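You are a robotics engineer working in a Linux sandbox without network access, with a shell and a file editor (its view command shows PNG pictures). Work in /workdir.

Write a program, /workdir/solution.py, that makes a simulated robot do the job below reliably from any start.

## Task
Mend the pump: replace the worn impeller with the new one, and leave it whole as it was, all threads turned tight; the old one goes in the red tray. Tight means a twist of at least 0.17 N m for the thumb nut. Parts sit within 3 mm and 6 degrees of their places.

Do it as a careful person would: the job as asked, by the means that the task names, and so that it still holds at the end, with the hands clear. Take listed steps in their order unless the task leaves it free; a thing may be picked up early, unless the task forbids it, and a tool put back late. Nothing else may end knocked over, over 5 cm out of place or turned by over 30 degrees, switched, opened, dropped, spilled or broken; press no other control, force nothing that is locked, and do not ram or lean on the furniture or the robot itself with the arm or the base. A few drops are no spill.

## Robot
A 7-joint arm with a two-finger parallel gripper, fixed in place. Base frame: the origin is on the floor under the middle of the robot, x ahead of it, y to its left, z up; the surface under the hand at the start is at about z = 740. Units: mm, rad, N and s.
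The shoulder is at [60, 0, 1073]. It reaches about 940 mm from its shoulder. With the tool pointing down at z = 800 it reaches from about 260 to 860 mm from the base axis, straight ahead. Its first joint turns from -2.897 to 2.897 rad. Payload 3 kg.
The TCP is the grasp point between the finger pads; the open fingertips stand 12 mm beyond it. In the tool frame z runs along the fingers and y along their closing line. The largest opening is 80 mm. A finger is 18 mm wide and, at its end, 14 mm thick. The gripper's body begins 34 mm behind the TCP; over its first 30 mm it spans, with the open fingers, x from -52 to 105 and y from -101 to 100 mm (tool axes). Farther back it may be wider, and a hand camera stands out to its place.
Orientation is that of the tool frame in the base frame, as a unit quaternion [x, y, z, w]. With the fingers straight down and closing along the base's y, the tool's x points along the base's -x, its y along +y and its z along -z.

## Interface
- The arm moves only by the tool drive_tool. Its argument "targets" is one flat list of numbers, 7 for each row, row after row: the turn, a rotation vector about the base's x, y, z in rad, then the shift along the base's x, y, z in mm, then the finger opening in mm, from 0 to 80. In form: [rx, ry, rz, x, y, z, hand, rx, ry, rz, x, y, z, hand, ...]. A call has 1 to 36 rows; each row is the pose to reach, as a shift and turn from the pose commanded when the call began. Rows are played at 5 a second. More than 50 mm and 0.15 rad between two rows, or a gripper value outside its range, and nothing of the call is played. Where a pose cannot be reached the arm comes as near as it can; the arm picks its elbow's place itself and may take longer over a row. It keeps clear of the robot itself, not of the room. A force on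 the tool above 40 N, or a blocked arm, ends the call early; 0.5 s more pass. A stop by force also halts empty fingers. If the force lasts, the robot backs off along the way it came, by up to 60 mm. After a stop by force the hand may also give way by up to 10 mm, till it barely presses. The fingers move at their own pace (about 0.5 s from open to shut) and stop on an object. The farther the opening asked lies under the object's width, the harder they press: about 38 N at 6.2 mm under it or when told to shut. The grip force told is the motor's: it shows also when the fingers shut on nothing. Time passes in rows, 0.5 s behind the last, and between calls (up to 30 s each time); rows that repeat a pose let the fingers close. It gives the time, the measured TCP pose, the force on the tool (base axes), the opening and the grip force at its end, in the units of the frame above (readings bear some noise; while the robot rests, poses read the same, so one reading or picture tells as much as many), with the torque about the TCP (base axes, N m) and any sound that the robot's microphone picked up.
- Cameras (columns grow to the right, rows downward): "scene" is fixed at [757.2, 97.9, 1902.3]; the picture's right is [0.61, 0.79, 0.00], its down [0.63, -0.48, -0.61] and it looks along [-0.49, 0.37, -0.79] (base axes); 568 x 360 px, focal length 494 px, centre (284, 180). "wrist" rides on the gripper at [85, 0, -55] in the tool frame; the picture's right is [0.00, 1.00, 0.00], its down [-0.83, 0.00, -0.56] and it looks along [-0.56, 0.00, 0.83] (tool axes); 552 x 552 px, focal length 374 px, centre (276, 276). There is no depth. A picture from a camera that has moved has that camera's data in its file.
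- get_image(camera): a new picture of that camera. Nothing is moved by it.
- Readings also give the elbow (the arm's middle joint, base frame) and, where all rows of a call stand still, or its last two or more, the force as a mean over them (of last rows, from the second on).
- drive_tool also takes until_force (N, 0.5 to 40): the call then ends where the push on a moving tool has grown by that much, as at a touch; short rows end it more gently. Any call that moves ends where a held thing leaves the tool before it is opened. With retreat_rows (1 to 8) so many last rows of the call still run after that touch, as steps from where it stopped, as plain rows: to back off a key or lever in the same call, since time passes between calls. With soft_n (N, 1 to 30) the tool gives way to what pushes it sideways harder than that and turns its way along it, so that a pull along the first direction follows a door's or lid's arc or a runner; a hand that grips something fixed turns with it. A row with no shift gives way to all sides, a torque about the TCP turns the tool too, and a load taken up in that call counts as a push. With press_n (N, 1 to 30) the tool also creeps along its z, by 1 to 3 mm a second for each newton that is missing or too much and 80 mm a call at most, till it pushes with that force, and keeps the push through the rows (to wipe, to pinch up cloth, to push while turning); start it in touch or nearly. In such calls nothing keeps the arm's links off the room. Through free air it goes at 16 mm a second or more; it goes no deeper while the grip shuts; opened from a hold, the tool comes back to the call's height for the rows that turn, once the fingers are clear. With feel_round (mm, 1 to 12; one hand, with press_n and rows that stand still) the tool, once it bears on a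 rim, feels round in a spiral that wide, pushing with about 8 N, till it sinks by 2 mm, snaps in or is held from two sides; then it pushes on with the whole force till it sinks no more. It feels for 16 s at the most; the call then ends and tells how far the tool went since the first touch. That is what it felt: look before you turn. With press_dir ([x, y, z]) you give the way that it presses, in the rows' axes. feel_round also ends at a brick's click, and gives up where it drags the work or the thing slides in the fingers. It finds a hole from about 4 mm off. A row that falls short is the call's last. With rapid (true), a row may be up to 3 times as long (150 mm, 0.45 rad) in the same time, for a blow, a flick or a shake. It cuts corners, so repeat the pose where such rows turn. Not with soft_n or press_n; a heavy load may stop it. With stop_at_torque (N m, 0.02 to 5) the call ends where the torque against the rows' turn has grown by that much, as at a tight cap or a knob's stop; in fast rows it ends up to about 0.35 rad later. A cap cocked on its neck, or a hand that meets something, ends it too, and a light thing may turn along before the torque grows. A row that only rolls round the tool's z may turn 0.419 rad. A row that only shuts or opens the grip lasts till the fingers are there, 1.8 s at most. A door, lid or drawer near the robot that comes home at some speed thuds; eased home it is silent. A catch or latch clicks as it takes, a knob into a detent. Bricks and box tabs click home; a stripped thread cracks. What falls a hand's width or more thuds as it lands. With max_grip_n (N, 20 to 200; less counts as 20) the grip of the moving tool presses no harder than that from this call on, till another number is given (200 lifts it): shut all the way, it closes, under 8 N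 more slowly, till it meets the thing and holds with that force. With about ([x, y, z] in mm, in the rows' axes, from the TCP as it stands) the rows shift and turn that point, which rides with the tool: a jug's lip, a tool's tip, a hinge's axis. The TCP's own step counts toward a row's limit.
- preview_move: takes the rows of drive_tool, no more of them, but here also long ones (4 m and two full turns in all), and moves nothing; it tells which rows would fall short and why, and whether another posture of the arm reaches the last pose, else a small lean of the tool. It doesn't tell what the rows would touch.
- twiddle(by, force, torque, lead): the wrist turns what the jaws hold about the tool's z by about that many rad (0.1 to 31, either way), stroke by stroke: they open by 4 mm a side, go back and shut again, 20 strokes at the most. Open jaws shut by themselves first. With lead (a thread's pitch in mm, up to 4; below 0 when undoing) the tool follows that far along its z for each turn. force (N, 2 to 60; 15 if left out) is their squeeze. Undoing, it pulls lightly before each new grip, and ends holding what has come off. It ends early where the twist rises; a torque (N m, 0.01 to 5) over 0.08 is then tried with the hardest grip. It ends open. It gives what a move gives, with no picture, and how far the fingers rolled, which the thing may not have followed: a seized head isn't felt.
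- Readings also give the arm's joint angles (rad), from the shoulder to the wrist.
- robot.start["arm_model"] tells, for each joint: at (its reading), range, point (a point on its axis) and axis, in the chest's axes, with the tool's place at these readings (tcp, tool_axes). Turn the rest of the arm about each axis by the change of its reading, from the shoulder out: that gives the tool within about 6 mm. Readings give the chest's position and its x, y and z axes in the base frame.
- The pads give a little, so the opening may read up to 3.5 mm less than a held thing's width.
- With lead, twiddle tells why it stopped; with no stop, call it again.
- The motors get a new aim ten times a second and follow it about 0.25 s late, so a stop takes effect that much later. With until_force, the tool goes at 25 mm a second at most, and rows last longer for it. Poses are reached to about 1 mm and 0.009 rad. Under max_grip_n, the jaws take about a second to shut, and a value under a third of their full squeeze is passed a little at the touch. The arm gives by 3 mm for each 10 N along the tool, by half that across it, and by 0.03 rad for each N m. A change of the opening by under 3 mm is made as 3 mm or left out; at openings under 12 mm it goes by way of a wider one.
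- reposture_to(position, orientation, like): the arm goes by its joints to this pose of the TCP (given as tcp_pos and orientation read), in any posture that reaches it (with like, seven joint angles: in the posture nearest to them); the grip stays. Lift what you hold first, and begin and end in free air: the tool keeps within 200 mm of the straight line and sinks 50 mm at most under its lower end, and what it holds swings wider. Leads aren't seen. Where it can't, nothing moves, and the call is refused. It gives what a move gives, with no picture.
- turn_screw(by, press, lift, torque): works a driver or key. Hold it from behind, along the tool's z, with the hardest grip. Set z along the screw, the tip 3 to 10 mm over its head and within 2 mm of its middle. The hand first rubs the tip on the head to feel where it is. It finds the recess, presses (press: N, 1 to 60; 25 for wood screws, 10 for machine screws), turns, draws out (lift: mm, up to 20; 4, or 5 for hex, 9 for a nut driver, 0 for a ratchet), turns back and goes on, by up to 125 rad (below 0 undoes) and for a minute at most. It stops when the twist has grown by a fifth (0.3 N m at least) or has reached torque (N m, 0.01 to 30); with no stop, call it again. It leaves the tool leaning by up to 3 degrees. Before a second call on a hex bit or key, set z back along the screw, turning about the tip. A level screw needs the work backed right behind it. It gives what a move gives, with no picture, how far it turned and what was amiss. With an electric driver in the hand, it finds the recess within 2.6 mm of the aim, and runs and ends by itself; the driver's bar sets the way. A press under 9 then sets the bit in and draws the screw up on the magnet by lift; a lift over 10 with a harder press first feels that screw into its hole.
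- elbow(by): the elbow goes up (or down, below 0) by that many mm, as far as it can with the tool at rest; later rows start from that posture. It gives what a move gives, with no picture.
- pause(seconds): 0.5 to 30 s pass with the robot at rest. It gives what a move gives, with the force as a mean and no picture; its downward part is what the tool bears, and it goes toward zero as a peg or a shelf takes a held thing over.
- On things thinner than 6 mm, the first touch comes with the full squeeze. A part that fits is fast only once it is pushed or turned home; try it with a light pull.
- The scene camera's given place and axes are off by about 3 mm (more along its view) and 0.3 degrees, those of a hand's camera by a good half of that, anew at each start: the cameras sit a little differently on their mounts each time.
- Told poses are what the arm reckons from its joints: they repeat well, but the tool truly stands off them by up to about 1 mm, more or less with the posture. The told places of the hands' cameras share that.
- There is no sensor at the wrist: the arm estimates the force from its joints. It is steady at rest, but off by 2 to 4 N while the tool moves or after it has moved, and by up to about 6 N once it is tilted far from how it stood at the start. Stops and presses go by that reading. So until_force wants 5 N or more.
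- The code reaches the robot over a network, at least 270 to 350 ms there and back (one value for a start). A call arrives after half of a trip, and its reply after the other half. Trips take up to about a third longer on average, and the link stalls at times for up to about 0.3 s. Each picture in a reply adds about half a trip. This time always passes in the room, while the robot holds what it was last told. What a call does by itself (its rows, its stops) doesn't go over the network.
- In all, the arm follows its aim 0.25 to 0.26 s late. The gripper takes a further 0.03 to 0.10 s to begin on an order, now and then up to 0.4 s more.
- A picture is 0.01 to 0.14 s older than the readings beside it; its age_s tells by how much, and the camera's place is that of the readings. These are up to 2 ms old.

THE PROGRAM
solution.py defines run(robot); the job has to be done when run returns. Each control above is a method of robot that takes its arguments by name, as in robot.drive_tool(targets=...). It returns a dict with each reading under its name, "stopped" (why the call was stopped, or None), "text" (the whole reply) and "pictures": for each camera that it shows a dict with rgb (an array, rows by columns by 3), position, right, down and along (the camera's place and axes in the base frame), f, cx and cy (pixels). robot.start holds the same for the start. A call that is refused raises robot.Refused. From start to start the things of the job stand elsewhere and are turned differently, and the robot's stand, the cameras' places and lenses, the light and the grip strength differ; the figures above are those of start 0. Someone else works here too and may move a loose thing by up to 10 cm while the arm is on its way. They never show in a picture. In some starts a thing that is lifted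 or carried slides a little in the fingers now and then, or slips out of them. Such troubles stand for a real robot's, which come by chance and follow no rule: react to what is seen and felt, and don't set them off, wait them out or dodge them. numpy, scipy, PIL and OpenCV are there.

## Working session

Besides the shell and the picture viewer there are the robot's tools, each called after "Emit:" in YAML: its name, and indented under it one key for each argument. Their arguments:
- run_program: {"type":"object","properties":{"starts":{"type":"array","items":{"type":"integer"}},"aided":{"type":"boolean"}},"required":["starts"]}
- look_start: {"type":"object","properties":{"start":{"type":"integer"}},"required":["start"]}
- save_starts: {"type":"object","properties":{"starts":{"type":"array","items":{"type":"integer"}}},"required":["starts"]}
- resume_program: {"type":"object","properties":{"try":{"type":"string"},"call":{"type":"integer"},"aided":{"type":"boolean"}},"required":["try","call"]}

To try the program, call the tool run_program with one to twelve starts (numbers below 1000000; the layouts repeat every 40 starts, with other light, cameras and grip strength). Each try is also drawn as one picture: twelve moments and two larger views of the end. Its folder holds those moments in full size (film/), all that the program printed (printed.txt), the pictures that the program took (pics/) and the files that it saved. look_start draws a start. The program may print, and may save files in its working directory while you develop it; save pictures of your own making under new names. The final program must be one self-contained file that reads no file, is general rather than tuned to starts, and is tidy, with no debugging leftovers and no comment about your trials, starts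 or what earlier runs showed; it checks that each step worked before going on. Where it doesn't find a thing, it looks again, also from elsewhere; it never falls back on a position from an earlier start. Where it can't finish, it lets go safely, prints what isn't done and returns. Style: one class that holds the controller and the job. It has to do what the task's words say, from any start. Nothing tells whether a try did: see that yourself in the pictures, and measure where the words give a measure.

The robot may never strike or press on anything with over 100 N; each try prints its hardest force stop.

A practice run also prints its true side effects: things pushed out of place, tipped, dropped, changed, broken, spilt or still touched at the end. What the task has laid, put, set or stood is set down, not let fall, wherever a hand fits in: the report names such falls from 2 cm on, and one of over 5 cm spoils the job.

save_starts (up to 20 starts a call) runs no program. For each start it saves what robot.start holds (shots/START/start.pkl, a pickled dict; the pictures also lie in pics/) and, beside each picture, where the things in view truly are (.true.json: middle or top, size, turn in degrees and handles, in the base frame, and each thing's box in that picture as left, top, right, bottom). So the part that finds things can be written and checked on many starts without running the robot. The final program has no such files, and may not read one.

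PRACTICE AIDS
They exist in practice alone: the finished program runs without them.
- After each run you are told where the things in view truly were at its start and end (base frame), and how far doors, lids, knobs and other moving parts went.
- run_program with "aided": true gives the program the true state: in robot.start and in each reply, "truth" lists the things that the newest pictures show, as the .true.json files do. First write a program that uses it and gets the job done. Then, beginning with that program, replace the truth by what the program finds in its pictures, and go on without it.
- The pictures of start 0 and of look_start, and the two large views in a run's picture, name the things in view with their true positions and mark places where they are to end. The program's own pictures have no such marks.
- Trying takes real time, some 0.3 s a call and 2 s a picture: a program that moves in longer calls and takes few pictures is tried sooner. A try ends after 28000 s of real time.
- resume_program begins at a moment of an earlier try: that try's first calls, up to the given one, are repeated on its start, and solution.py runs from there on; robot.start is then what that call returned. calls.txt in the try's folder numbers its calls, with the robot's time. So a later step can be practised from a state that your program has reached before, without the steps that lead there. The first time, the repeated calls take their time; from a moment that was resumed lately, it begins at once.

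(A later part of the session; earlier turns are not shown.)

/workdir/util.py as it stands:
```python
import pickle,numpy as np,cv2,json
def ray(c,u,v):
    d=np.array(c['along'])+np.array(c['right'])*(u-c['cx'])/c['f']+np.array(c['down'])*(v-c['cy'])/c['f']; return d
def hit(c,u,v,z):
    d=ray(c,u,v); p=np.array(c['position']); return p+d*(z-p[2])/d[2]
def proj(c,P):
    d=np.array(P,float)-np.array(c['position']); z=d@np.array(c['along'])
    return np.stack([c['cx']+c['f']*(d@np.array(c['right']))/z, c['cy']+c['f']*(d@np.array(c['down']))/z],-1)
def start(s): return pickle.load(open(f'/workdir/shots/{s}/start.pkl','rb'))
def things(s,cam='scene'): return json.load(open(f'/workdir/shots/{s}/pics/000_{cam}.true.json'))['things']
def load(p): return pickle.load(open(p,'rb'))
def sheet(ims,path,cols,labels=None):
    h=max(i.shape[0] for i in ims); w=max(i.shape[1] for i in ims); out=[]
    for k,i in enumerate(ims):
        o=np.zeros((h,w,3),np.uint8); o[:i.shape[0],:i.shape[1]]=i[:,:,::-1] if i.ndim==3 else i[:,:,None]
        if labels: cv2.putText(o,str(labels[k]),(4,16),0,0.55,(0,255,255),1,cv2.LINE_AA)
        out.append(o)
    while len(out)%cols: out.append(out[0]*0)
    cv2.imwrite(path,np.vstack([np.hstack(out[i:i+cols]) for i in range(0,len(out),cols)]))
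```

```bash
cd /workdir; for s in 8 5 27; do echo == $s; grep -E '^(up|worn|new|housing |down)' runs/020_start$s/log.txt | awk '{printf "%s z%s F%s w%s| ", substr($1,1,4), $5, $9, $15}' | tr -d ']'; echo; done; python - <<'EOF'
from util import *
import glob
F=sorted(glob.glob('runs/020_start24/my_*')); G=sorted(glob.glob('runs/020_start8/my_*'))
pick=lambda n,i=0,F=F:load([f for f in F if f.endswith('_'+n+'.pkl')][i])['rgb'][::-1,::-1]
sheet([pick('ready'),pick('nonuts',1),pick('bare',3),pick('h2_over'),pick('n2_over',0,G),pick('n2_low',1,G)],'tmp/a.png',3)
EOF
```

```text
== 8
hous z866.0 F1.2 w23.2| up z868.1 F-1.0 w23.2| up z870.7 F-0.8 w23.2| up z876.0 F-1.4 w23.2| up z885.5 F-1.6 w23.2| up z905.8 F-1.5 w23.2| up z931.1 F-1.6 w23.2| worn z843.6 F0.8 w13.0| up z845.8 F-0.4 w13.0| up z848.3 F-0.7 w13.0| up z849.6 F-0.9 w13.0| up z853.0 F-1.2 w13.0| up z857.5 F-0.7 w13.0| up z867.3 F-0.8 w13.0| up z887.7 F-1.2 w13.0| up z913.1 F-0.8 w13.0| new z776.9 F0.6 w12.6| down z870.1 F-0.3 w12.6| down z865.2 F-0.3 w12.6| down z860.0 F-0.3 w12.6| down z855.3 F0.6 w12.6| down z849.9 F0.8 w12.4| down z847.5 F0.5 w12.4| down z845.3 F0.3 w12.4| down z844.8 F4.0 w12.4| down z844.8 F7.0 w12.4| down z844.8 F11.0 w12.4| hous z804.9 F1.7 w23.2| down z905.3 F-0.1 w23.2| down z895.4 F-0.4 w23.2| down z885.3 F-0.3 w23.2| down z875.5 F-0.8 w23.2| down z870.4 F-2.1 w23.2| down z866.9 F-1.0 w23.2| down z866.8 F4.9 w23.2| 
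== 5
hous z866.5 F2.3 w23.4| up z868.3 F-0.4 w23.4| up z870.6 F-0.8 w23.4| up z876.1 F-0.8 w23.4| up z885.6 F-1.7 w23.4| up z905.6 F0.0 w23.4| up z931.6 F0.7 w23.4| worn z843.9 F1.6 w13.1| up z845.6 F1.0 w13.1| up z847.4 F0.5 w13.1| up z849.2 F0.3 w13.1| up z852.8 F1.0 w13.1| up z857.8 F0.2 w13.1| up z867.8 F1.0 w13.1| up z887.6 F0.6 w13.1| up z913.0 F-0.8 w13.1| new z776.5 F1.6 w13.1| down z869.8 F0.8 w12.8| down z865.5 F0.7 w12.8| down z859.8 F1.7 w12.8| down z855.6 F1.8 w12.8| down z850.3 F1.5 w12.8| down z846.7 F1.8 w12.8| down z844.9 F2.4 w12.8| down z844.4 F5.7 w12.8| down z844.4 F8.1 w12.8| down z844.4 F12.4 w12.6| hous z804.4 F0.7 w23.4| down z905.1 F-0.6 w23.4| down z895.0 F-0.4 w23.4| down z884.6 F-0.3 w23.4| down z875.1 F-1.0 w23.4| down z869.6 F-0.2 w23.4| down z866.3 F1.6 w23.4| down z866.3 F7.8 w23.4| 
== 27
hous z865.1 F1.1 w23.3| up z866.0 F-1.5 w23.3| up z869.4 F-2.8 w23.3| up z874.7 F-1.6 w23.3| up z884.4 F-2.7 w23.3| up z904.9 F-1.9 w23.3| up z930.0 F-1.0 w23.3| worn z843.3 F0.1 w13.2| up z845.4 F-0.4 w13.2| up z847.6 F-0.8 w13.2| up z849.5 F-1.6 w13.2| up z852.2 F-0.9 w13.2| up z857.2 F-1.1 w13.2| up z867.2 F-1.1 w13.2| up z887.4 F-0.7 w13.2| up z911.8 F-2.3 w13.2| new z775.6 F1.8 w12.5| down z869.7 F1.3 w12.5| down z864.8 F1.2 w12.5| down z860.5 F3.6 w12.5| down z854.9 F4.0 w12.5| down z850.2 F3.1 w12.5| down z847.2 F2.4 w12.5| down z845.0 F2.3 w12.5| down z843.9 F3.3 w12.5| down z843.9 F7.2 w12.5| down z843.7 F10.5 w12.5| hous z803.3 F1.7 w23.3| down z904.6 F1.9 w23.3| down z895.5 F2.1 w23.3| down z884.6 F1.8 w23.3| down z875.5 F2.5 w23.3| down z870.4 F2.3 w23.3| down z865.7 F2.1 w23.3| down z864.8 F6.2 w23.3| 
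```

View /workdir/tmp/a.png

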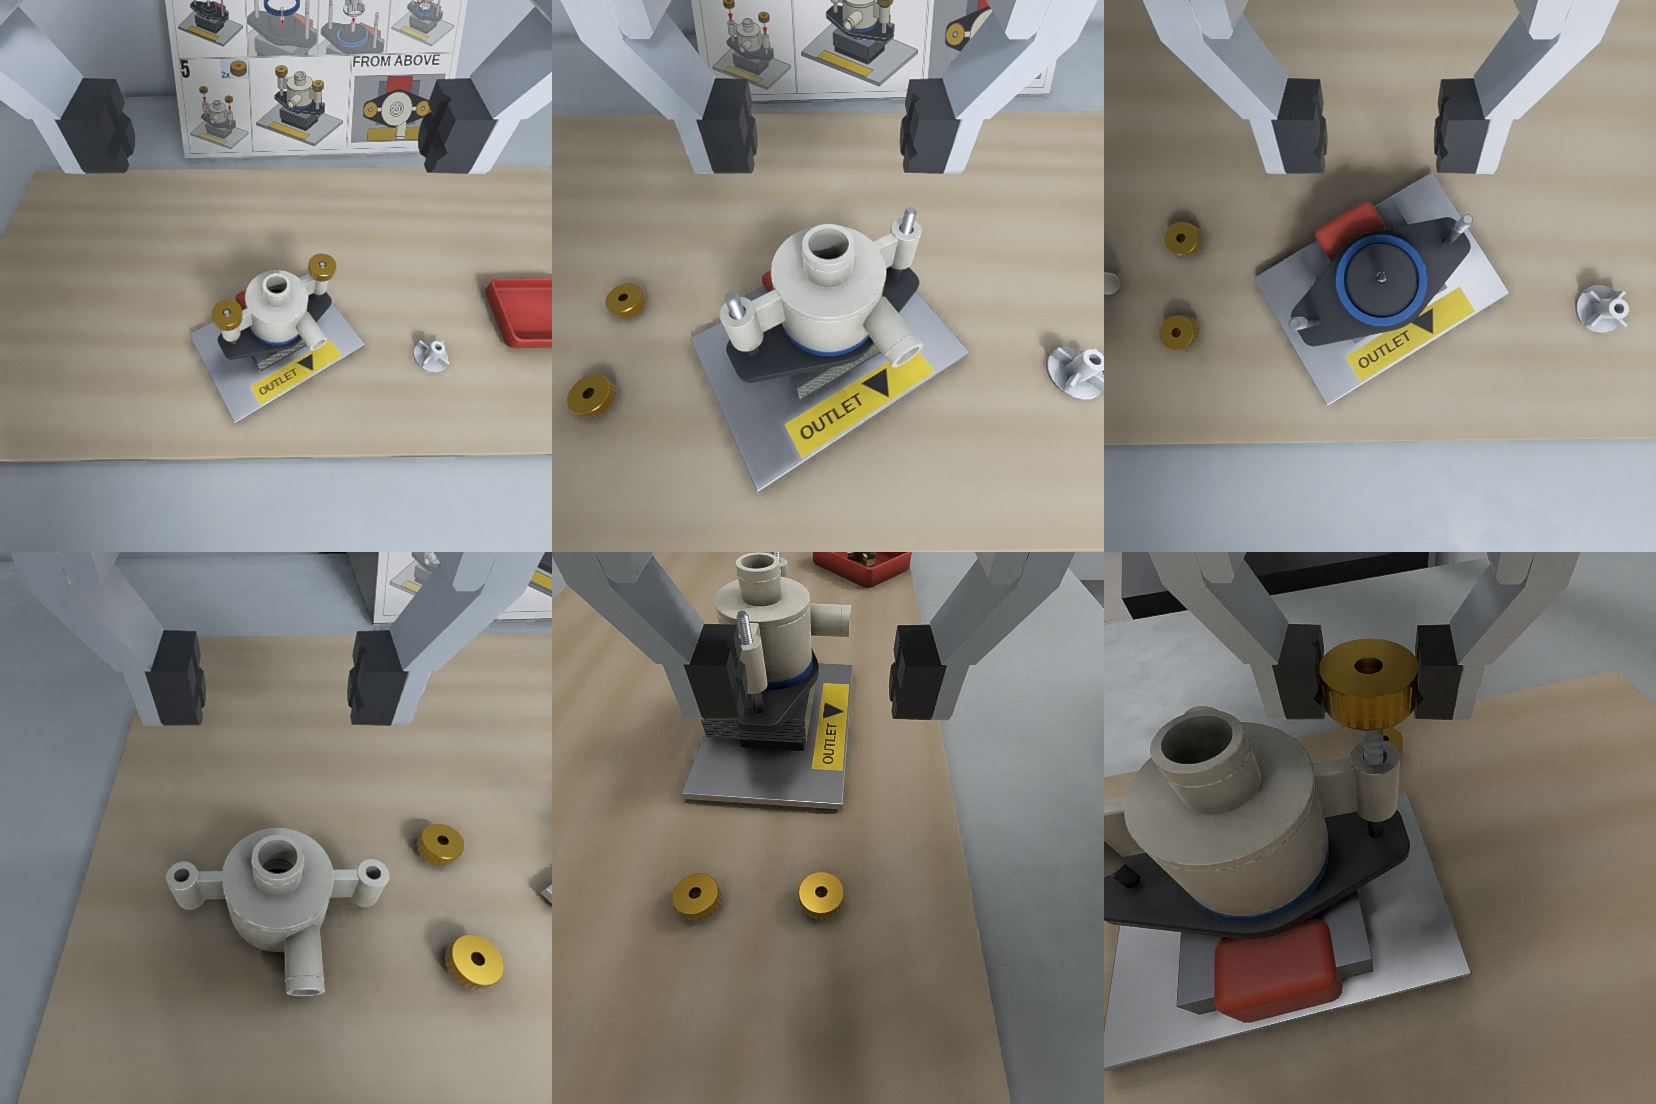

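```bash
cd /workdir && ls && cat base7.py && cat kin.py && cat util.py
```

```text
base7.py
e1.py
e2.py
e3.py
e4.py
e5.py
e6.py
e7.py
e8.py
fit22.py
hooks.py
kin.py
lib.py
pics
plan.py
plan2.py
plan3.py
plan4.py
plan5.py
plan6.py
runs
shots
solution.py
start0
tmp
util.py
import math, pickle
import numpy as np
from scipy.spatial.transform import Rotation as Rot
DOWN = Rot.from_quat([0, 1, 0, 0])
VIA=[[1.52,-0.12,1.56,2.62,0.86,1.25,1.5],[2.04,-1.0,1.05,2.8,0.6,1.45,1.0],[2.21,-1.46,0.3,2.79,0.2,1.88,0.45],[2.0,-1.3,0,2.71,-0.04,1.87,0.21],[1.3,-0.09,0,2.15,0,1.08,0]]
class Dropped(Exception): pass
def unit(a): return np.array([math.cos(a),math.sin(a)])
def wrap(a): return (a+math.pi)%(2*math.pi)-math.pi
def azim(p): return math.atan2(p[1],p[0]-60)
class X:
    def __init__(s,robot):
        s.r=robot; s.last=robot.start; s.w=80.; s.sync(); s.T={}; s.n=0; s.f=open('log.txt','w'); s.upd(robot.start)
    def log(s,*a): print(*a,file=s.f,flush=True)
    def st(s,tag):
        l=s.last; s.log(tag,l['time_s'],l['tcp_pos'],'F',l['ft_force'],'T',l['torque'],'w',l['width'],l['finger_force'],'q',np.round(l['joint angles'],1),l['stopped'])
    def upd(s,r):
        nuts=[]
        for t in r.get('truth') or []:
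            if t['name']=='thumb nut': nuts.append(t)
            else: s.T[t['name']]=t
        s.nuts=nuts
    def pic(s,name,show=()):
        r=s.r.get_image(camera='wrist'); d=dict(r['pictures']['wrist']); d['truth']=r.get('truth'); d['tcp']=s.last['tcp_pos']; d['quat']=s.last['orientation']; d['width']=s.last['width']
        s.n+=1; pickle.dump(d,open(f'my_{s.n:03d}_{name}.pkl','wb')); s.upd(r)
        if show: s.log('   TRUTH',name,[(t['name'],t.get('centre'),t['yaw'],t['tilt']) for t in r['truth'] if any(n in t['name'] for n in show)])
    def sync(s):
        s.p=np.array(s.last['tcp_pos'],float); s.R=Rot.from_quat(s.last['orientation']); f=s.R.apply([0,1,0]); y=math.atan2(f[1],f[0])-math.pi/2
        g=azim(s.p)-s.last['joint angles'][6]; s.yaw=g+wrap(y-g); s.lean=np.zeros(3)
    def ori(s,yaw,lean): return Rot.from_rotvec(lean)*Rot.from_euler('z',yaw)*DOWN
    def go(s,p=None,yaw=None,lean=None,w=None,step=45,hold=0,**kw):
        p=s.p if p is None else np.array(p,float); yaw=s.yaw if yaw is None else yaw; lean=np.zeros(3) if lean is None else np.array(lean,float)
        if w is not None: s.w=w
        p0,y0,l0=s.p.copy(),s.yaw,s.lean.copy()
        n=max(1,math.ceil(max(np.linalg.norm(p-p0)/step,(abs(yaw-y0)+np.linalg.norm(lean-l0))/0.13)))
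        P=[(p0+(p-p0)*t,y0+(yaw-y0)*t,l0+(lean-l0)*t) for t in np.arange(1,n+1)/n]
        P+=[P[-1]]*hold
        for i in range(0,len(P),22):
            Q=P[i:i+22]
            rows=[[*(s.ori(y,l)*s.R.inv()).as_rotvec(),*(q-s.p),s.w] for q,y,l in Q]
            s.last=s.r.drive_tool(targets=[float(v) for r in rows for v in r],**kw)
            if s.last['stopped']:
                s.sync(); s.lean=Q[-1][2]; s.st('STOP')
                if 'left the tool' in s.last['stopped']: raise Dropped()
                if not {'until_force','stop_at_torque','press_n'}&set(kw): raise RuntimeError(s.last['stopped'])
                return True
            s.p,s.yaw,s.lean=Q[-1]; s.R=s.ori(s.yaw,s.lean)
            if 'out of reach' in s.last['text']: s.st('SHORT'); s.sync(); s.lean=Q[-1][2]; return False
        if 'press_n' in kw: s.sync()
        return False
    def view(s,target,yaw,dist,pitch=0.):
        lean=pitch*np.array([-math.sin(yaw),math.cos(yaw),0]); R=s.ori(yaw,lean)
        s.go(np.array(target)-dist*R.apply([-0.56,0,0.83])-R.apply([85,0,-55]),yaw,lean)
    def stroke(s,d,dz,wopen=33,**kw):
        n=math.ceil(abs(d)/0.41)
        rows=[[0,0,0,0,0,0,15]]+[[0,0,d*(i+1)/n,0,0,0,15] for i in range(n)]+[[0,0,d,0,0,0,15],[0,0,d,0,0,0,wopen],[0,0,d,0,0,dz,wopen]]+[[0,0,d*(n-1-i)/n,0,0,dz,wopen] for i in range(n)]
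        s.last=s.r.drive_tool(targets=[float(v) for r in rows for v in r],**kw); s.p=s.p+[0,0,dz]; s.w=wopen; s.st('stroke')
        if s.last['stopped']: s.sync()
    def xy(s,name): return np.array(s.T[name].get('centre',s.T[name].get('top'))[:2])
    def pump(s):
        s.c=s.xy('pump motor'); s.py=math.radians(s.T['pump motor']['yaw']); s.az=azim(s.c); s.front=s.az+wrap(s.py+math.pi/2-s.az)
    def near(s,p): return min(s.nuts,key=lambda t:np.linalg.norm(np.array(t['centre'][:2])-p))
    def up(s,z=925): s.go([*s.p[:2],max(z,s.p[2])],lean=s.lean)
    def setdown(s,xy,yaw,z,name,wopen,lean=None):
        try:
            s.go([*xy,s.p[2]],yaw,lean); s.go([*xy,z+9],lean=lean); s.pic(name+'_low',(name,)); s.go([*xy,z-6],lean=lean,step=2,until_force=5); s.st('touch '+name)
        except Dropped:
            print('DROPPED',name,s.last['time_s'],s.last['tcp_pos']); s.r.pause(seconds=1); s.pic('dropped',(name,))
        s.go(w=wopen,hold=1,lean=lean); s.go(s.p+[0,0,40],lean=lean); s.pic(name+'_laid',(name,)); s.up()
    def begin(s):
        from_=np.array(s.last['joint angles']); s.pump(); az=s.az
        s.last=s.r.reposture_to(position=[60+520*math.cos(az),520*math.sin(az),1080],orientation=[float(v) for v in s.ori(az,np.zeros(3)).as_quat()],like=[az,-.09,0,2.15,0,1.08,0]); s.sync(); s.pic('ready')
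        s.left=unit(az+math.pi/2); s.spots=[s.c+s.left*150+k*35*unit(az) for k in (-1,1)]; s.hs=s.c+s.left*250
    def looks(s,tag):
        for dy in (-1.0,0,1.0): s.view([*s.c,840],s.az+dy,190); s.pic(tag)
        s.view([*s.c,840],s.az,200,0.5); s.pic(tag); s.pump()
    def nut_off(s,i):
        p=s.c+(1,-1)[i]*48*unit(s.py)
        s.go([*p,905],s.az-1.5,w=34); s.go([*p,866],step=15); s.st('at nut')
        for j in range(10): s.stroke(4.4,0.2,max_grip_n=25 if j else 45)
        s.go(w=10,hold=1,max_grip_n=30); s.st('held'); s.pic('nut_free',('nut',))
        s.go(s.p+[0,0,15],step=3,until_force=5); s.st('pulled'); s.go(s.p+[0,0,12]); s.pic('nut_held',('nut','motor'))
        s.setdown(s.spots[i],s.az-math.pi/2,762,'nut',40)
    def housing_off(s):
        s.go([*s.c,905],s.front,w=40); s.pic('h_over'); s.go([*s.c,866],step=15); s.go(w=10,hold=1,max_grip_n=40); s.st('housing'); s.pic('h_grip')
        for dz in (2,3,5,10,20,25):
            s.go(s.p+[0,0,dz],step=4,hold=2); s.st('up')
        s.pic('h_held',('pump','imp')); s.setdown(s.hs,s.az,804,'housing',40)
    def worn_off(s):
        y=s.front+(0.8 if s.front<s.az else -0.8)
        s.go([*s.c,890],y,w=30); s.pic('w_over',('imp','pump')); s.go([*s.c,844],step=15); s.go(w=5,hold=1,max_grip_n=60); s.st('worn'); s.pic('w_grip')
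        for dz in (2,2,2,3,5,10,20,25):
            s.go(s.p+[0,0,dz],step=4,hold=2); s.st('up')
        s.pic('w_held',('pump','imp')); t=s.xy('red tray'); a=azim(t); r=np.hypot(t[0]-60,t[1]); t=t-unit(a)*min(18,max(0,r-780))
        s.setdown(t,a,780,'worn',30)
    def new_on(s):
        p=s.xy('new impeller'); y=azim(p); d=s.c-p
        if np.linalg.norm(d)<200: y=y+np.clip(wrap(math.atan2(d[1],d[0])-y),-1.7,2.5)
        for _ in range(4):
            s.go([*p,925],y,w=30); s.go([*p,830]); s.pic('n_over',('new',)); q=s.xy('new impeller')
            if np.linalg.norm(q-p)<3: break
            print('MOVED impeller',p,q); p=q; s.up()
        s.go([*p,776.5],step=15); s.go(w=5,hold=1,max_grip_n=60); s.st('new'); s.pic('n_grip'); s.up(905)
        y=s.front+(0.8 if s.front<s.az else -0.8)
        s.go([*s.c,905],y); s.pic('n_held',('new','motor')); s.pump(); s.go([*s.c,880]); s.pic('n_low',('new',))
        for z in (870,865,860,855,850,847,845,843,841,839):
            st=s.go([*s.c,z],step=2,hold=2,until_force=25); s.st('down')
            if st: break
        s.pic('n_home',('new',)); s.go(w=30,hold=1); s.up(890); s.pic('n_on',('new','pump')); s.up()
    def housing_on(s):
        s.go([*s.hs,900],s.az,w=40); s.pic('h2_over',('housing',)); t=s.T['pump housing']; hy=math.radians(t['yaw']); p=s.xy('pump housing')+12*unit(hy+math.pi/2); y=s.az+wrap(hy+math.pi/2-s.az)
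        s.go([*p,850],y); s.go([*p,804],step=15); s.go(w=10,hold=1,max_grip_n=40); s.st('housing'); s.up(930); s.go([*s.c,930],s.front); s.pic('h2_held',('pump',)); s.pump()
        s.go([*s.c,915]); s.pic('h2_low')
        for z in (905,895,885,875,870,866,863):
            st=s.go([*s.c,z],step=3,hold=2,until_force=12); s.st('down')
            if st: break
        s.go(w=40,hold=1); s.up(905); s.pic('h2_on',('pump',)); s.up()
    def nut_on(s,i):
        y=s.az-math.pi/2; s.go([*s.spots[i],900],y,w=40); s.pic('n2_over',('nut',)); p=np.array(s.near(s.spots[i])['centre'][:2]); s.go([*p,800]); s.go([*p,762.5],step=15); s.go(w=10,hold=1,max_grip_n=30); s.st('nut'); s.up(900)
        q=s.c+(1,-1)[i]*48*unit(s.py); s.go([*q,900],s.az+2.8); s.pic('n2_held',('nut','motor')); s.pump(); q=s.c+(1,-1)[i]*48*unit(s.py); s.go([*q,882]); s.pic('n2_low')
        s.go([*q,862],step=2,until_force=5); s.st('on stud'); s.pic('n2_on',('nut',))
        if i==0:
            for k in range(3):
                s.last=s.r.twiddle(by=31,lead=1.0,torque=0.25); s.sync(); s.st('tw'); s.log(s.last['text'][-200:]); s.pic('n2_tw',('nut','motor'))
                if s.last['stopped']: break
        else:
            for k in range(7):
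                s.stroke(-4.4,-0.6,max_grip_n=20); s.pic('n2_st',('nut',))
            s.last=s.r.twiddle(by=20,lead=1.0,torque=0.25); s.sync(); s.st('tw'); s.log(s.last['text'][-200:]); s.pic('n2_tw',('nut','motor'))
        s.go(w=34,hold=1); s.up()
import numpy as np, math
from scipy.spatial.transform import Rotation as Rot
MAST = np.array([-165.,170.]); MR = 25.
# (along forearm, along joint-6 axis, radius)
FORE = np.array([(0,0,55),(0,-82,50),(-50,-95,27),(-80,-90,27),(-110,-85,27),(-140,-75,30),(-175,-50,40),(-215,0,55),(-260,0,58),(-320,0,60)],float)
class Kin:
    def __init__(s, start):
        m = start['arm_model']; s.q0=np.array(m['at']); s.lim=np.array(m['range'])
        ch=np.array(start['chest position'])
        s.pt=np.array(m['point'])+ch; s.ax=np.array(m['axis']); s.ax/=np.linalg.norm(s.ax,axis=1)[:,None]
        s.tcp=np.array(m['tcp'])+ch; s.R=Rot.from_quat(start['orientation']).as_matrix()
    def fk(s,q):
        R=np.eye(3); t=np.zeros(3); P=[];A=[]
        for i in range(7):
            P.append(R@s.pt[i]+t); A.append(R@s.ax[i])
            Ri=Rot.from_rotvec(s.ax[i]*(q[i]-s.q0[i])).as_matrix()
            t=R@(s.pt[i]-Ri@s.pt[i])+t; R=R@Ri
        return R@s.tcp+t, R@s.R, np.array(P), np.array(A)
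    def clear(s,q,detail=False):
        p,R,P,A=s.fk(q)
        C=[P[4]+a*A[4]-b*A[5] for a,b,r in FORE]; r=list(FORE[:,2])
        for k in (-55,0,55): C.append(P[3]+k*A[3]); r.append(62)
        C.append(P[6]); r.append(50)
        for v,rr in [((0,70,-70),35),((0,-70,-70),35),((85,0,-55),30)]: C.append(p+R@np.array(v)); r.append(rr)
        d=np.linalg.norm(np.array(C)[:,:2]-MAST,axis=1)-np.array(r)-MR
        return d if detail else d.min()
    def ik(s,p,R,q,free=(0,1,3,4,5,6)):
        q=np.array(q,float); free=list(free)
        for _ in range(60):
            t,M,P,A=s.fk(q)
            e=np.r_[(p-t)/300,Rot.from_matrix(R@M.T).as_rotvec()]
            J=np.vstack([np.cross(A,t-P).T/300,A.T])[:,free]
            q[free]+=np.clip(np.linalg.solve(J.T@J+1e-4*np.eye(len(free)),J.T@e),-.3,.3)
            if np.abs(e).max()<1e-5: break
        return q,np.abs(e).max()
import pickle,numpy as np,cv2,json
def ray(c,u,v):
    d=np.array(c['along'])+np.array(c['right'])*(u-c['cx'])/c['f']+np.array(c['down'])*(v-c['cy'])/c['f']; return d
def hit(c,u,v,z):
    d=ray(c,u,v); p=np.array(c['position']); return p+d*(z-p[2])/d[2]
def proj(c,P):
    d=np.array(P,float)-np.array(c['position']); z=d@np.array(c['along'])
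    return np.stack([c['cx']+c['f']*(d@np.array(c['right']))/z, c['cy']+c['f']*(d@np.array(c['down']))/z],-1)
def start(s): return pickle.load(open(f'/workdir/shots/{s}/start.pkl','rb'))
def things(s,cam='scene'): return json.load(open(f'/workdir/shots/{s}/pics/000_{cam}.true.json'))['things']
def load(p): return pickle.load(open(p,'rb'))
def sheet(ims,path,cols,labels=None):
    h=max(i.shape[0] for i in ims); w=max(i.shape[1] for i in ims); out=[]
    for k,i in enumerate(ims):
        o=np.zeros((h,w,3),np.uint8); o[:i.shape[0],:i.shape[1]]=i[:,:,::-1] if i.ndim==3 else i[:,:,None]
        if labels: cv2.putText(o,str(labels[k]),(4,16),0,0.55,(0,255,255),1,cv2.LINE_AA)
        out.append(o)
    while len(out)%cols: out.append(out[0]*0)
    cv2.imwrite(path,np.vstack([np.hstack(out[i:i+cols]) for i in range(0,len(out),cols)]))
```

```bash
cd /workdir && sed -n '/^def run/,$p' e7.py; cat e4.py | head -80; ls runs; ls runs/020_start24 | head -100
```

```text
def run(robot):
    np.set_printoptions(precision=2,suppress=True,linewidth=200)
    s=X(robot); s.begin(); s.looks('whole'); s.nut_off(0); s.nut_off(1); s.looks('nonuts'); s.housing_off(); s.looks('worn'); s.worn_off(); s.looks('bare'); s.new_on(); s.looks('new'); s.housing_on(); s.nut_on(0); s.nut_on(1); s.looks('done')
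VIA=[[1.52, -0.12, 1.56, 2.62, 0.86, 1.25, 1.5], [2.04, -1.0, 1.05, 2.8, 0.6, 1.45, 1.0], [2.21, -1.46, 0.3, 2.79, 0.2, 1.88, 0.45], [2.0, -1.3, 0.0, 2.71, -0.04, 1.87, 0.21], [1.3, -0.09, 0, 2.15, 0, 1.08, 0]]
def run(robot):
    np.set_printoptions(precision=3,suppress=True,linewidth=200)
    a = Arm(robot); k = Kin(robot.start)
    m = truth(robot.start,'pump motor')[0]; c = np.array(m['centre']); py = math.radians(m['yaw'])
    az=math.atan2(c[1],c[0]-60)
    def st(tag):
        q=np.array(a.last['joint angles']); print(tag,a.last['time_s'],a.last['tcp_pos'],q,round(k.clear(q)),a.last['elbow'],a.last['stopped'],[(x,a.last[x]) for x in a.last if 'lean' in x])
    def to(q):
        p,R,_,_=k.fk(q)
        try:
            a.last=robot.reposture_to(position=[float(v) for v in p],orientation=[float(v) for v in Rot.from_matrix(R).as_quat()],like=[float(v) for v in q]); a.sync()
        except robot.Refused as e:
            print('refused',q,e); return False
        
        if a.last['stopped'] or [x for x in a.last if 'lean' in x]: st('got')
        return not a.last['stopped']
    g,e=k.ik(np.array([60+520*math.cos(az),520*math.sin(az),1080]),ori(az).as_matrix(),[az,0,0,2.1,0,1.1,0])
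    f=lambda q:(lambda P,A:np.array([(MAST-P[4][:2])@A[4][:2]/np.linalg.norm(A[4][:2]),(MAST-P[4][:2])@A[5][:2]/np.linalg.norm(A[5][:2])]))(*k.fk(q)[2:])
    print(f(k.q0))
    q=k.q0.copy()
    if f(q)[1]<70 and -250<f(q)[0]<0:
        for v in VIA:
            if not to(np.array(v)): return
    to(g); st('end')
002_start1
004_start0
005_start8
006_start8
007_start8
008_start0
008_start15
008_start22
008_start3
009_start0
009_start15
009_start22
009_start3
010_start8
011_start0
011_start1
011_start15
011_start22
011_start3
011_start4
012_start8
013_start20
013_start24
013_start8
014_start0
014_start15
014_start22
014_start3
015_start0
015_start15
015_start22
015_start3
015_start62
018_start103
018_start104
018_start123
018_start160
018_start41
018_start43
018_start44
018_start48
018_start63
018_start72
018_start79
018_start83
019_start24
019_start8
020_start13
020_start24
020_start27
020_start31
020_start5
020_start8
021_start24
021_start5
calls.txt
film
film.png
log.txt
my_001_ready.pkl
my_002_whole.pkl
my_003_whole.pkl
my_004_whole.pkl
my_005_whole.pkl
my_006_nut_free.pkl
my_007_nut_held.pkl
my_008_nut_low.pkl
my_009_nut_laid.pkl
my_010_nut_free.pkl
my_011_nut_held.pkl
my_012_nut_low.pkl
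my_013_nut_laid.pkl
my_014_nonuts.pkl
my_015_nonuts.pkl
my_016_nonuts.pkl
my_017_nonuts.pkl
my_018_h_over.pkl
my_019_h_grip.pkl
my_020_h_held.pkl
my_021_housing_low.pkl
my_022_housing_laid.pkl
my_023_worn.pkl
my_024_worn.pkl
my_025_worn.pkl
my_026_worn.pkl
my_027_w_over.pkl
my_028_w_grip.pkl
my_029_w_held.pkl
my_030_worn_low.pkl
my_031_worn_laid.pkl
my_032_bare.pkl
my_033_bare.pkl
my_034_bare.pkl
my_035_bare.pkl
my_036_n_over.pkl
my_037_n_grip.pkl
my_038_n_held.pkl
my_039_n_low.pkl
my_040_n_home.pkl
my_041_n_on.pkl
my_042_new.pkl
my_043_new.pkl
my_044_new.pkl
my_045_new.pkl
my_046_h2_over.pkl
my_047_h2_held.pkl
my_048_h2_low.pkl
my_049_h2_on.pkl
my_050_n2_over.pkl
my_051_n2_held.pkl
my_052_n2_low.pkl
my_053_n2_on.pkl
my_054_n2_tw.pkl
my_055_n2_tw.pkl
my_056_n2_tw.pkl
my_057_n2_over.pkl
my_058_n2_held.pkl
my_059_n2_low.pkl
my_060_n2_on.pkl
my_061_n2_st.pkl
my_062_n2_st.pkl
my_063_n2_st.pkl
my_064_n2_st.pkl
my_065_n2_st.pkl
my_066_n2_st.pkl
my_067_n2_st.pkl
my_068_n2_tw.pkl
my_069_done.pkl
my_070_done.pkl
my_071_done.pkl
my_072_done.pkl
pics
printed.txt
solution.py
```

```bash
cd /workdir && cat > show.py <<'EOF'
import sys,glob
from util import *
def show(paths,out,cols=3,scale=1):
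    ims=[];lab=[]
    for p in paths:
        d=load(p); im=np.ascontiguousarray(d['rgb'][::-1,::-1])
        if scale!=1: im=cv2.resize(im,None,fx=scale,fy=scale,interpolation=cv2.INTER_AREA if scale<1 else cv2.INTER_CUBIC)
        ims.append(im); lab.append(p.split('/')[-2][4:]+' '+p.split('/')[-1][3:-4])
    sheet(ims,out,cols,lab)
if __name__=='__main__':
    run=sys.argv[1]; ids=[int(a) for a in sys.argv[2].split(',')]
    show([glob.glob(f'runs/{run}/my_{i:03d}_*.pkl')[0] for i in ids],'tmp/a.png',int(sys.argv[3]) if len(sys.argv)>3 else 3,float(sys.argv[4]) if len(sys.argv)>4 else 1)
EOF
python show.py 020_start24 1,2,3,4,5,7 3; python -c "
from util import *
d=load('runs/020_start24/my_003_whole.pkl')
for k,v in d.items():
    if k=='truth':
        for t in v: print(t)
    elif k!='rgb': print(k,v)
"
```

```text
position [ 85.1 502.8 997.4]
right [-0.9986  0.0526 -0.0055]
down [0.0403 0.8256 0.5628]
along [ 0.0342  0.5618 -0.8266]
f 374.0
cx 276.0
cy 276.0
age_s 0.122
{'name': 'pump motor', 'centre': [91.0, 608.0, 806.0], 'size': [160.0, 110.0, 114.0], 'yaw': 28.0, 'tilt': 0, 'foot_top_z': [749.0, 863.0]}
{'name': 'pump seal', 'centre': [91.0, 608.0, 808.0], 'size': [56.0, 56.0, 6.0], 'yaw': 28.0, 'tilt': 0, 'foot_top_z': [805.0, 811.0]}
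{'name': 'new impeller', 'centre': [258.0, 583.0, 761.0], 'size': [36.0, 36.0, 25.0], 'yaw': -139.0, 'tilt': 0, 'foot_top_z': [749.0, 774.0]}
{'name': 'pump housing', 'centre': [97.0, 597.0, 839.0], 'size': [112.0, 80.0, 56.0], 'yaw': 28.0, 'tilt': 0, 'foot_top_z': [811.0, 867.0]}
{'name': 'thumb nut', 'centre': [49.0, 585.0, 856.0], 'size': [25.0, 25.0, 14.0], 'yaw': 28.0, 'tilt': 0, 'foot_top_z': [849.0, 863.0]}
{'name': 'thumb nut', 'centre': [134.0, 630.0, 856.0], 'size': [25.0, 25.0, 14.0], 'yaw': 28.0, 'tilt': 0, 'foot_top_z': [849.0, 863.0]}
{'name': 'red tray', 'top': [393.0, 624.0, 753.0], 'size': [90.0, 70.0], 'yaw': -92.0}
{'name': 'drain pump board', 'centre': [126.0, 695.0, 744.0], 'size': [800.0, 410.0, 9.0], 'yaw': -2.0, 'tilt': 0, 'foot_top_z': [740.0, 749.0]}
{'name': 'tray', 'centre': [393.0, 624.0, 760.0], 'size': [100.0, 80.0, 22.0], 'yaw': -2.0, 'tilt': 0, 'foot_top_z': [749.0, 771.0]}
tcp [89.7, 587.1, 942.0]
quat [-0.69, 0.724, -0.001, 0.001]
width 80.0
```

View /workdir/tmp/a.png

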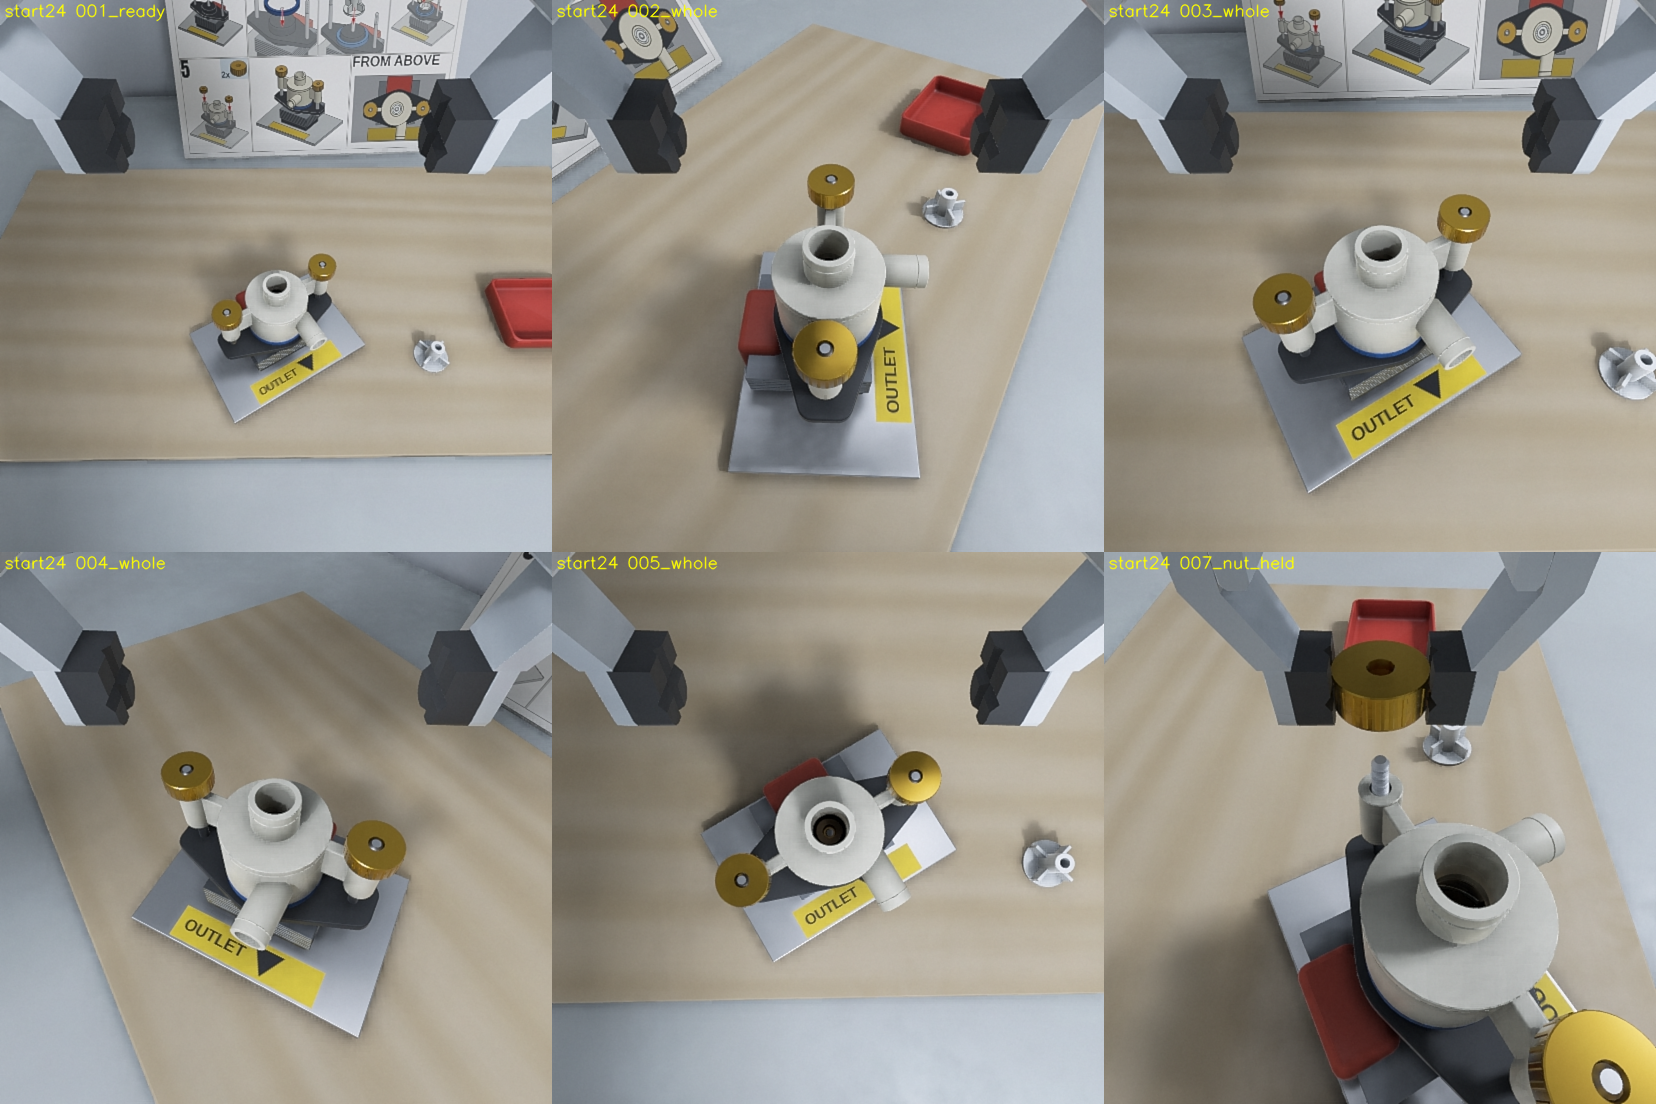

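```bash
cd /workdir && python show.py 020_start24 8,9,15,18,20,22,24,27,29 3; cp tmp/a.png tmp/b.png; python show.py 020_start24 31,33,36,38,39,41,46,47,48 3
```

```text
(no output)
```

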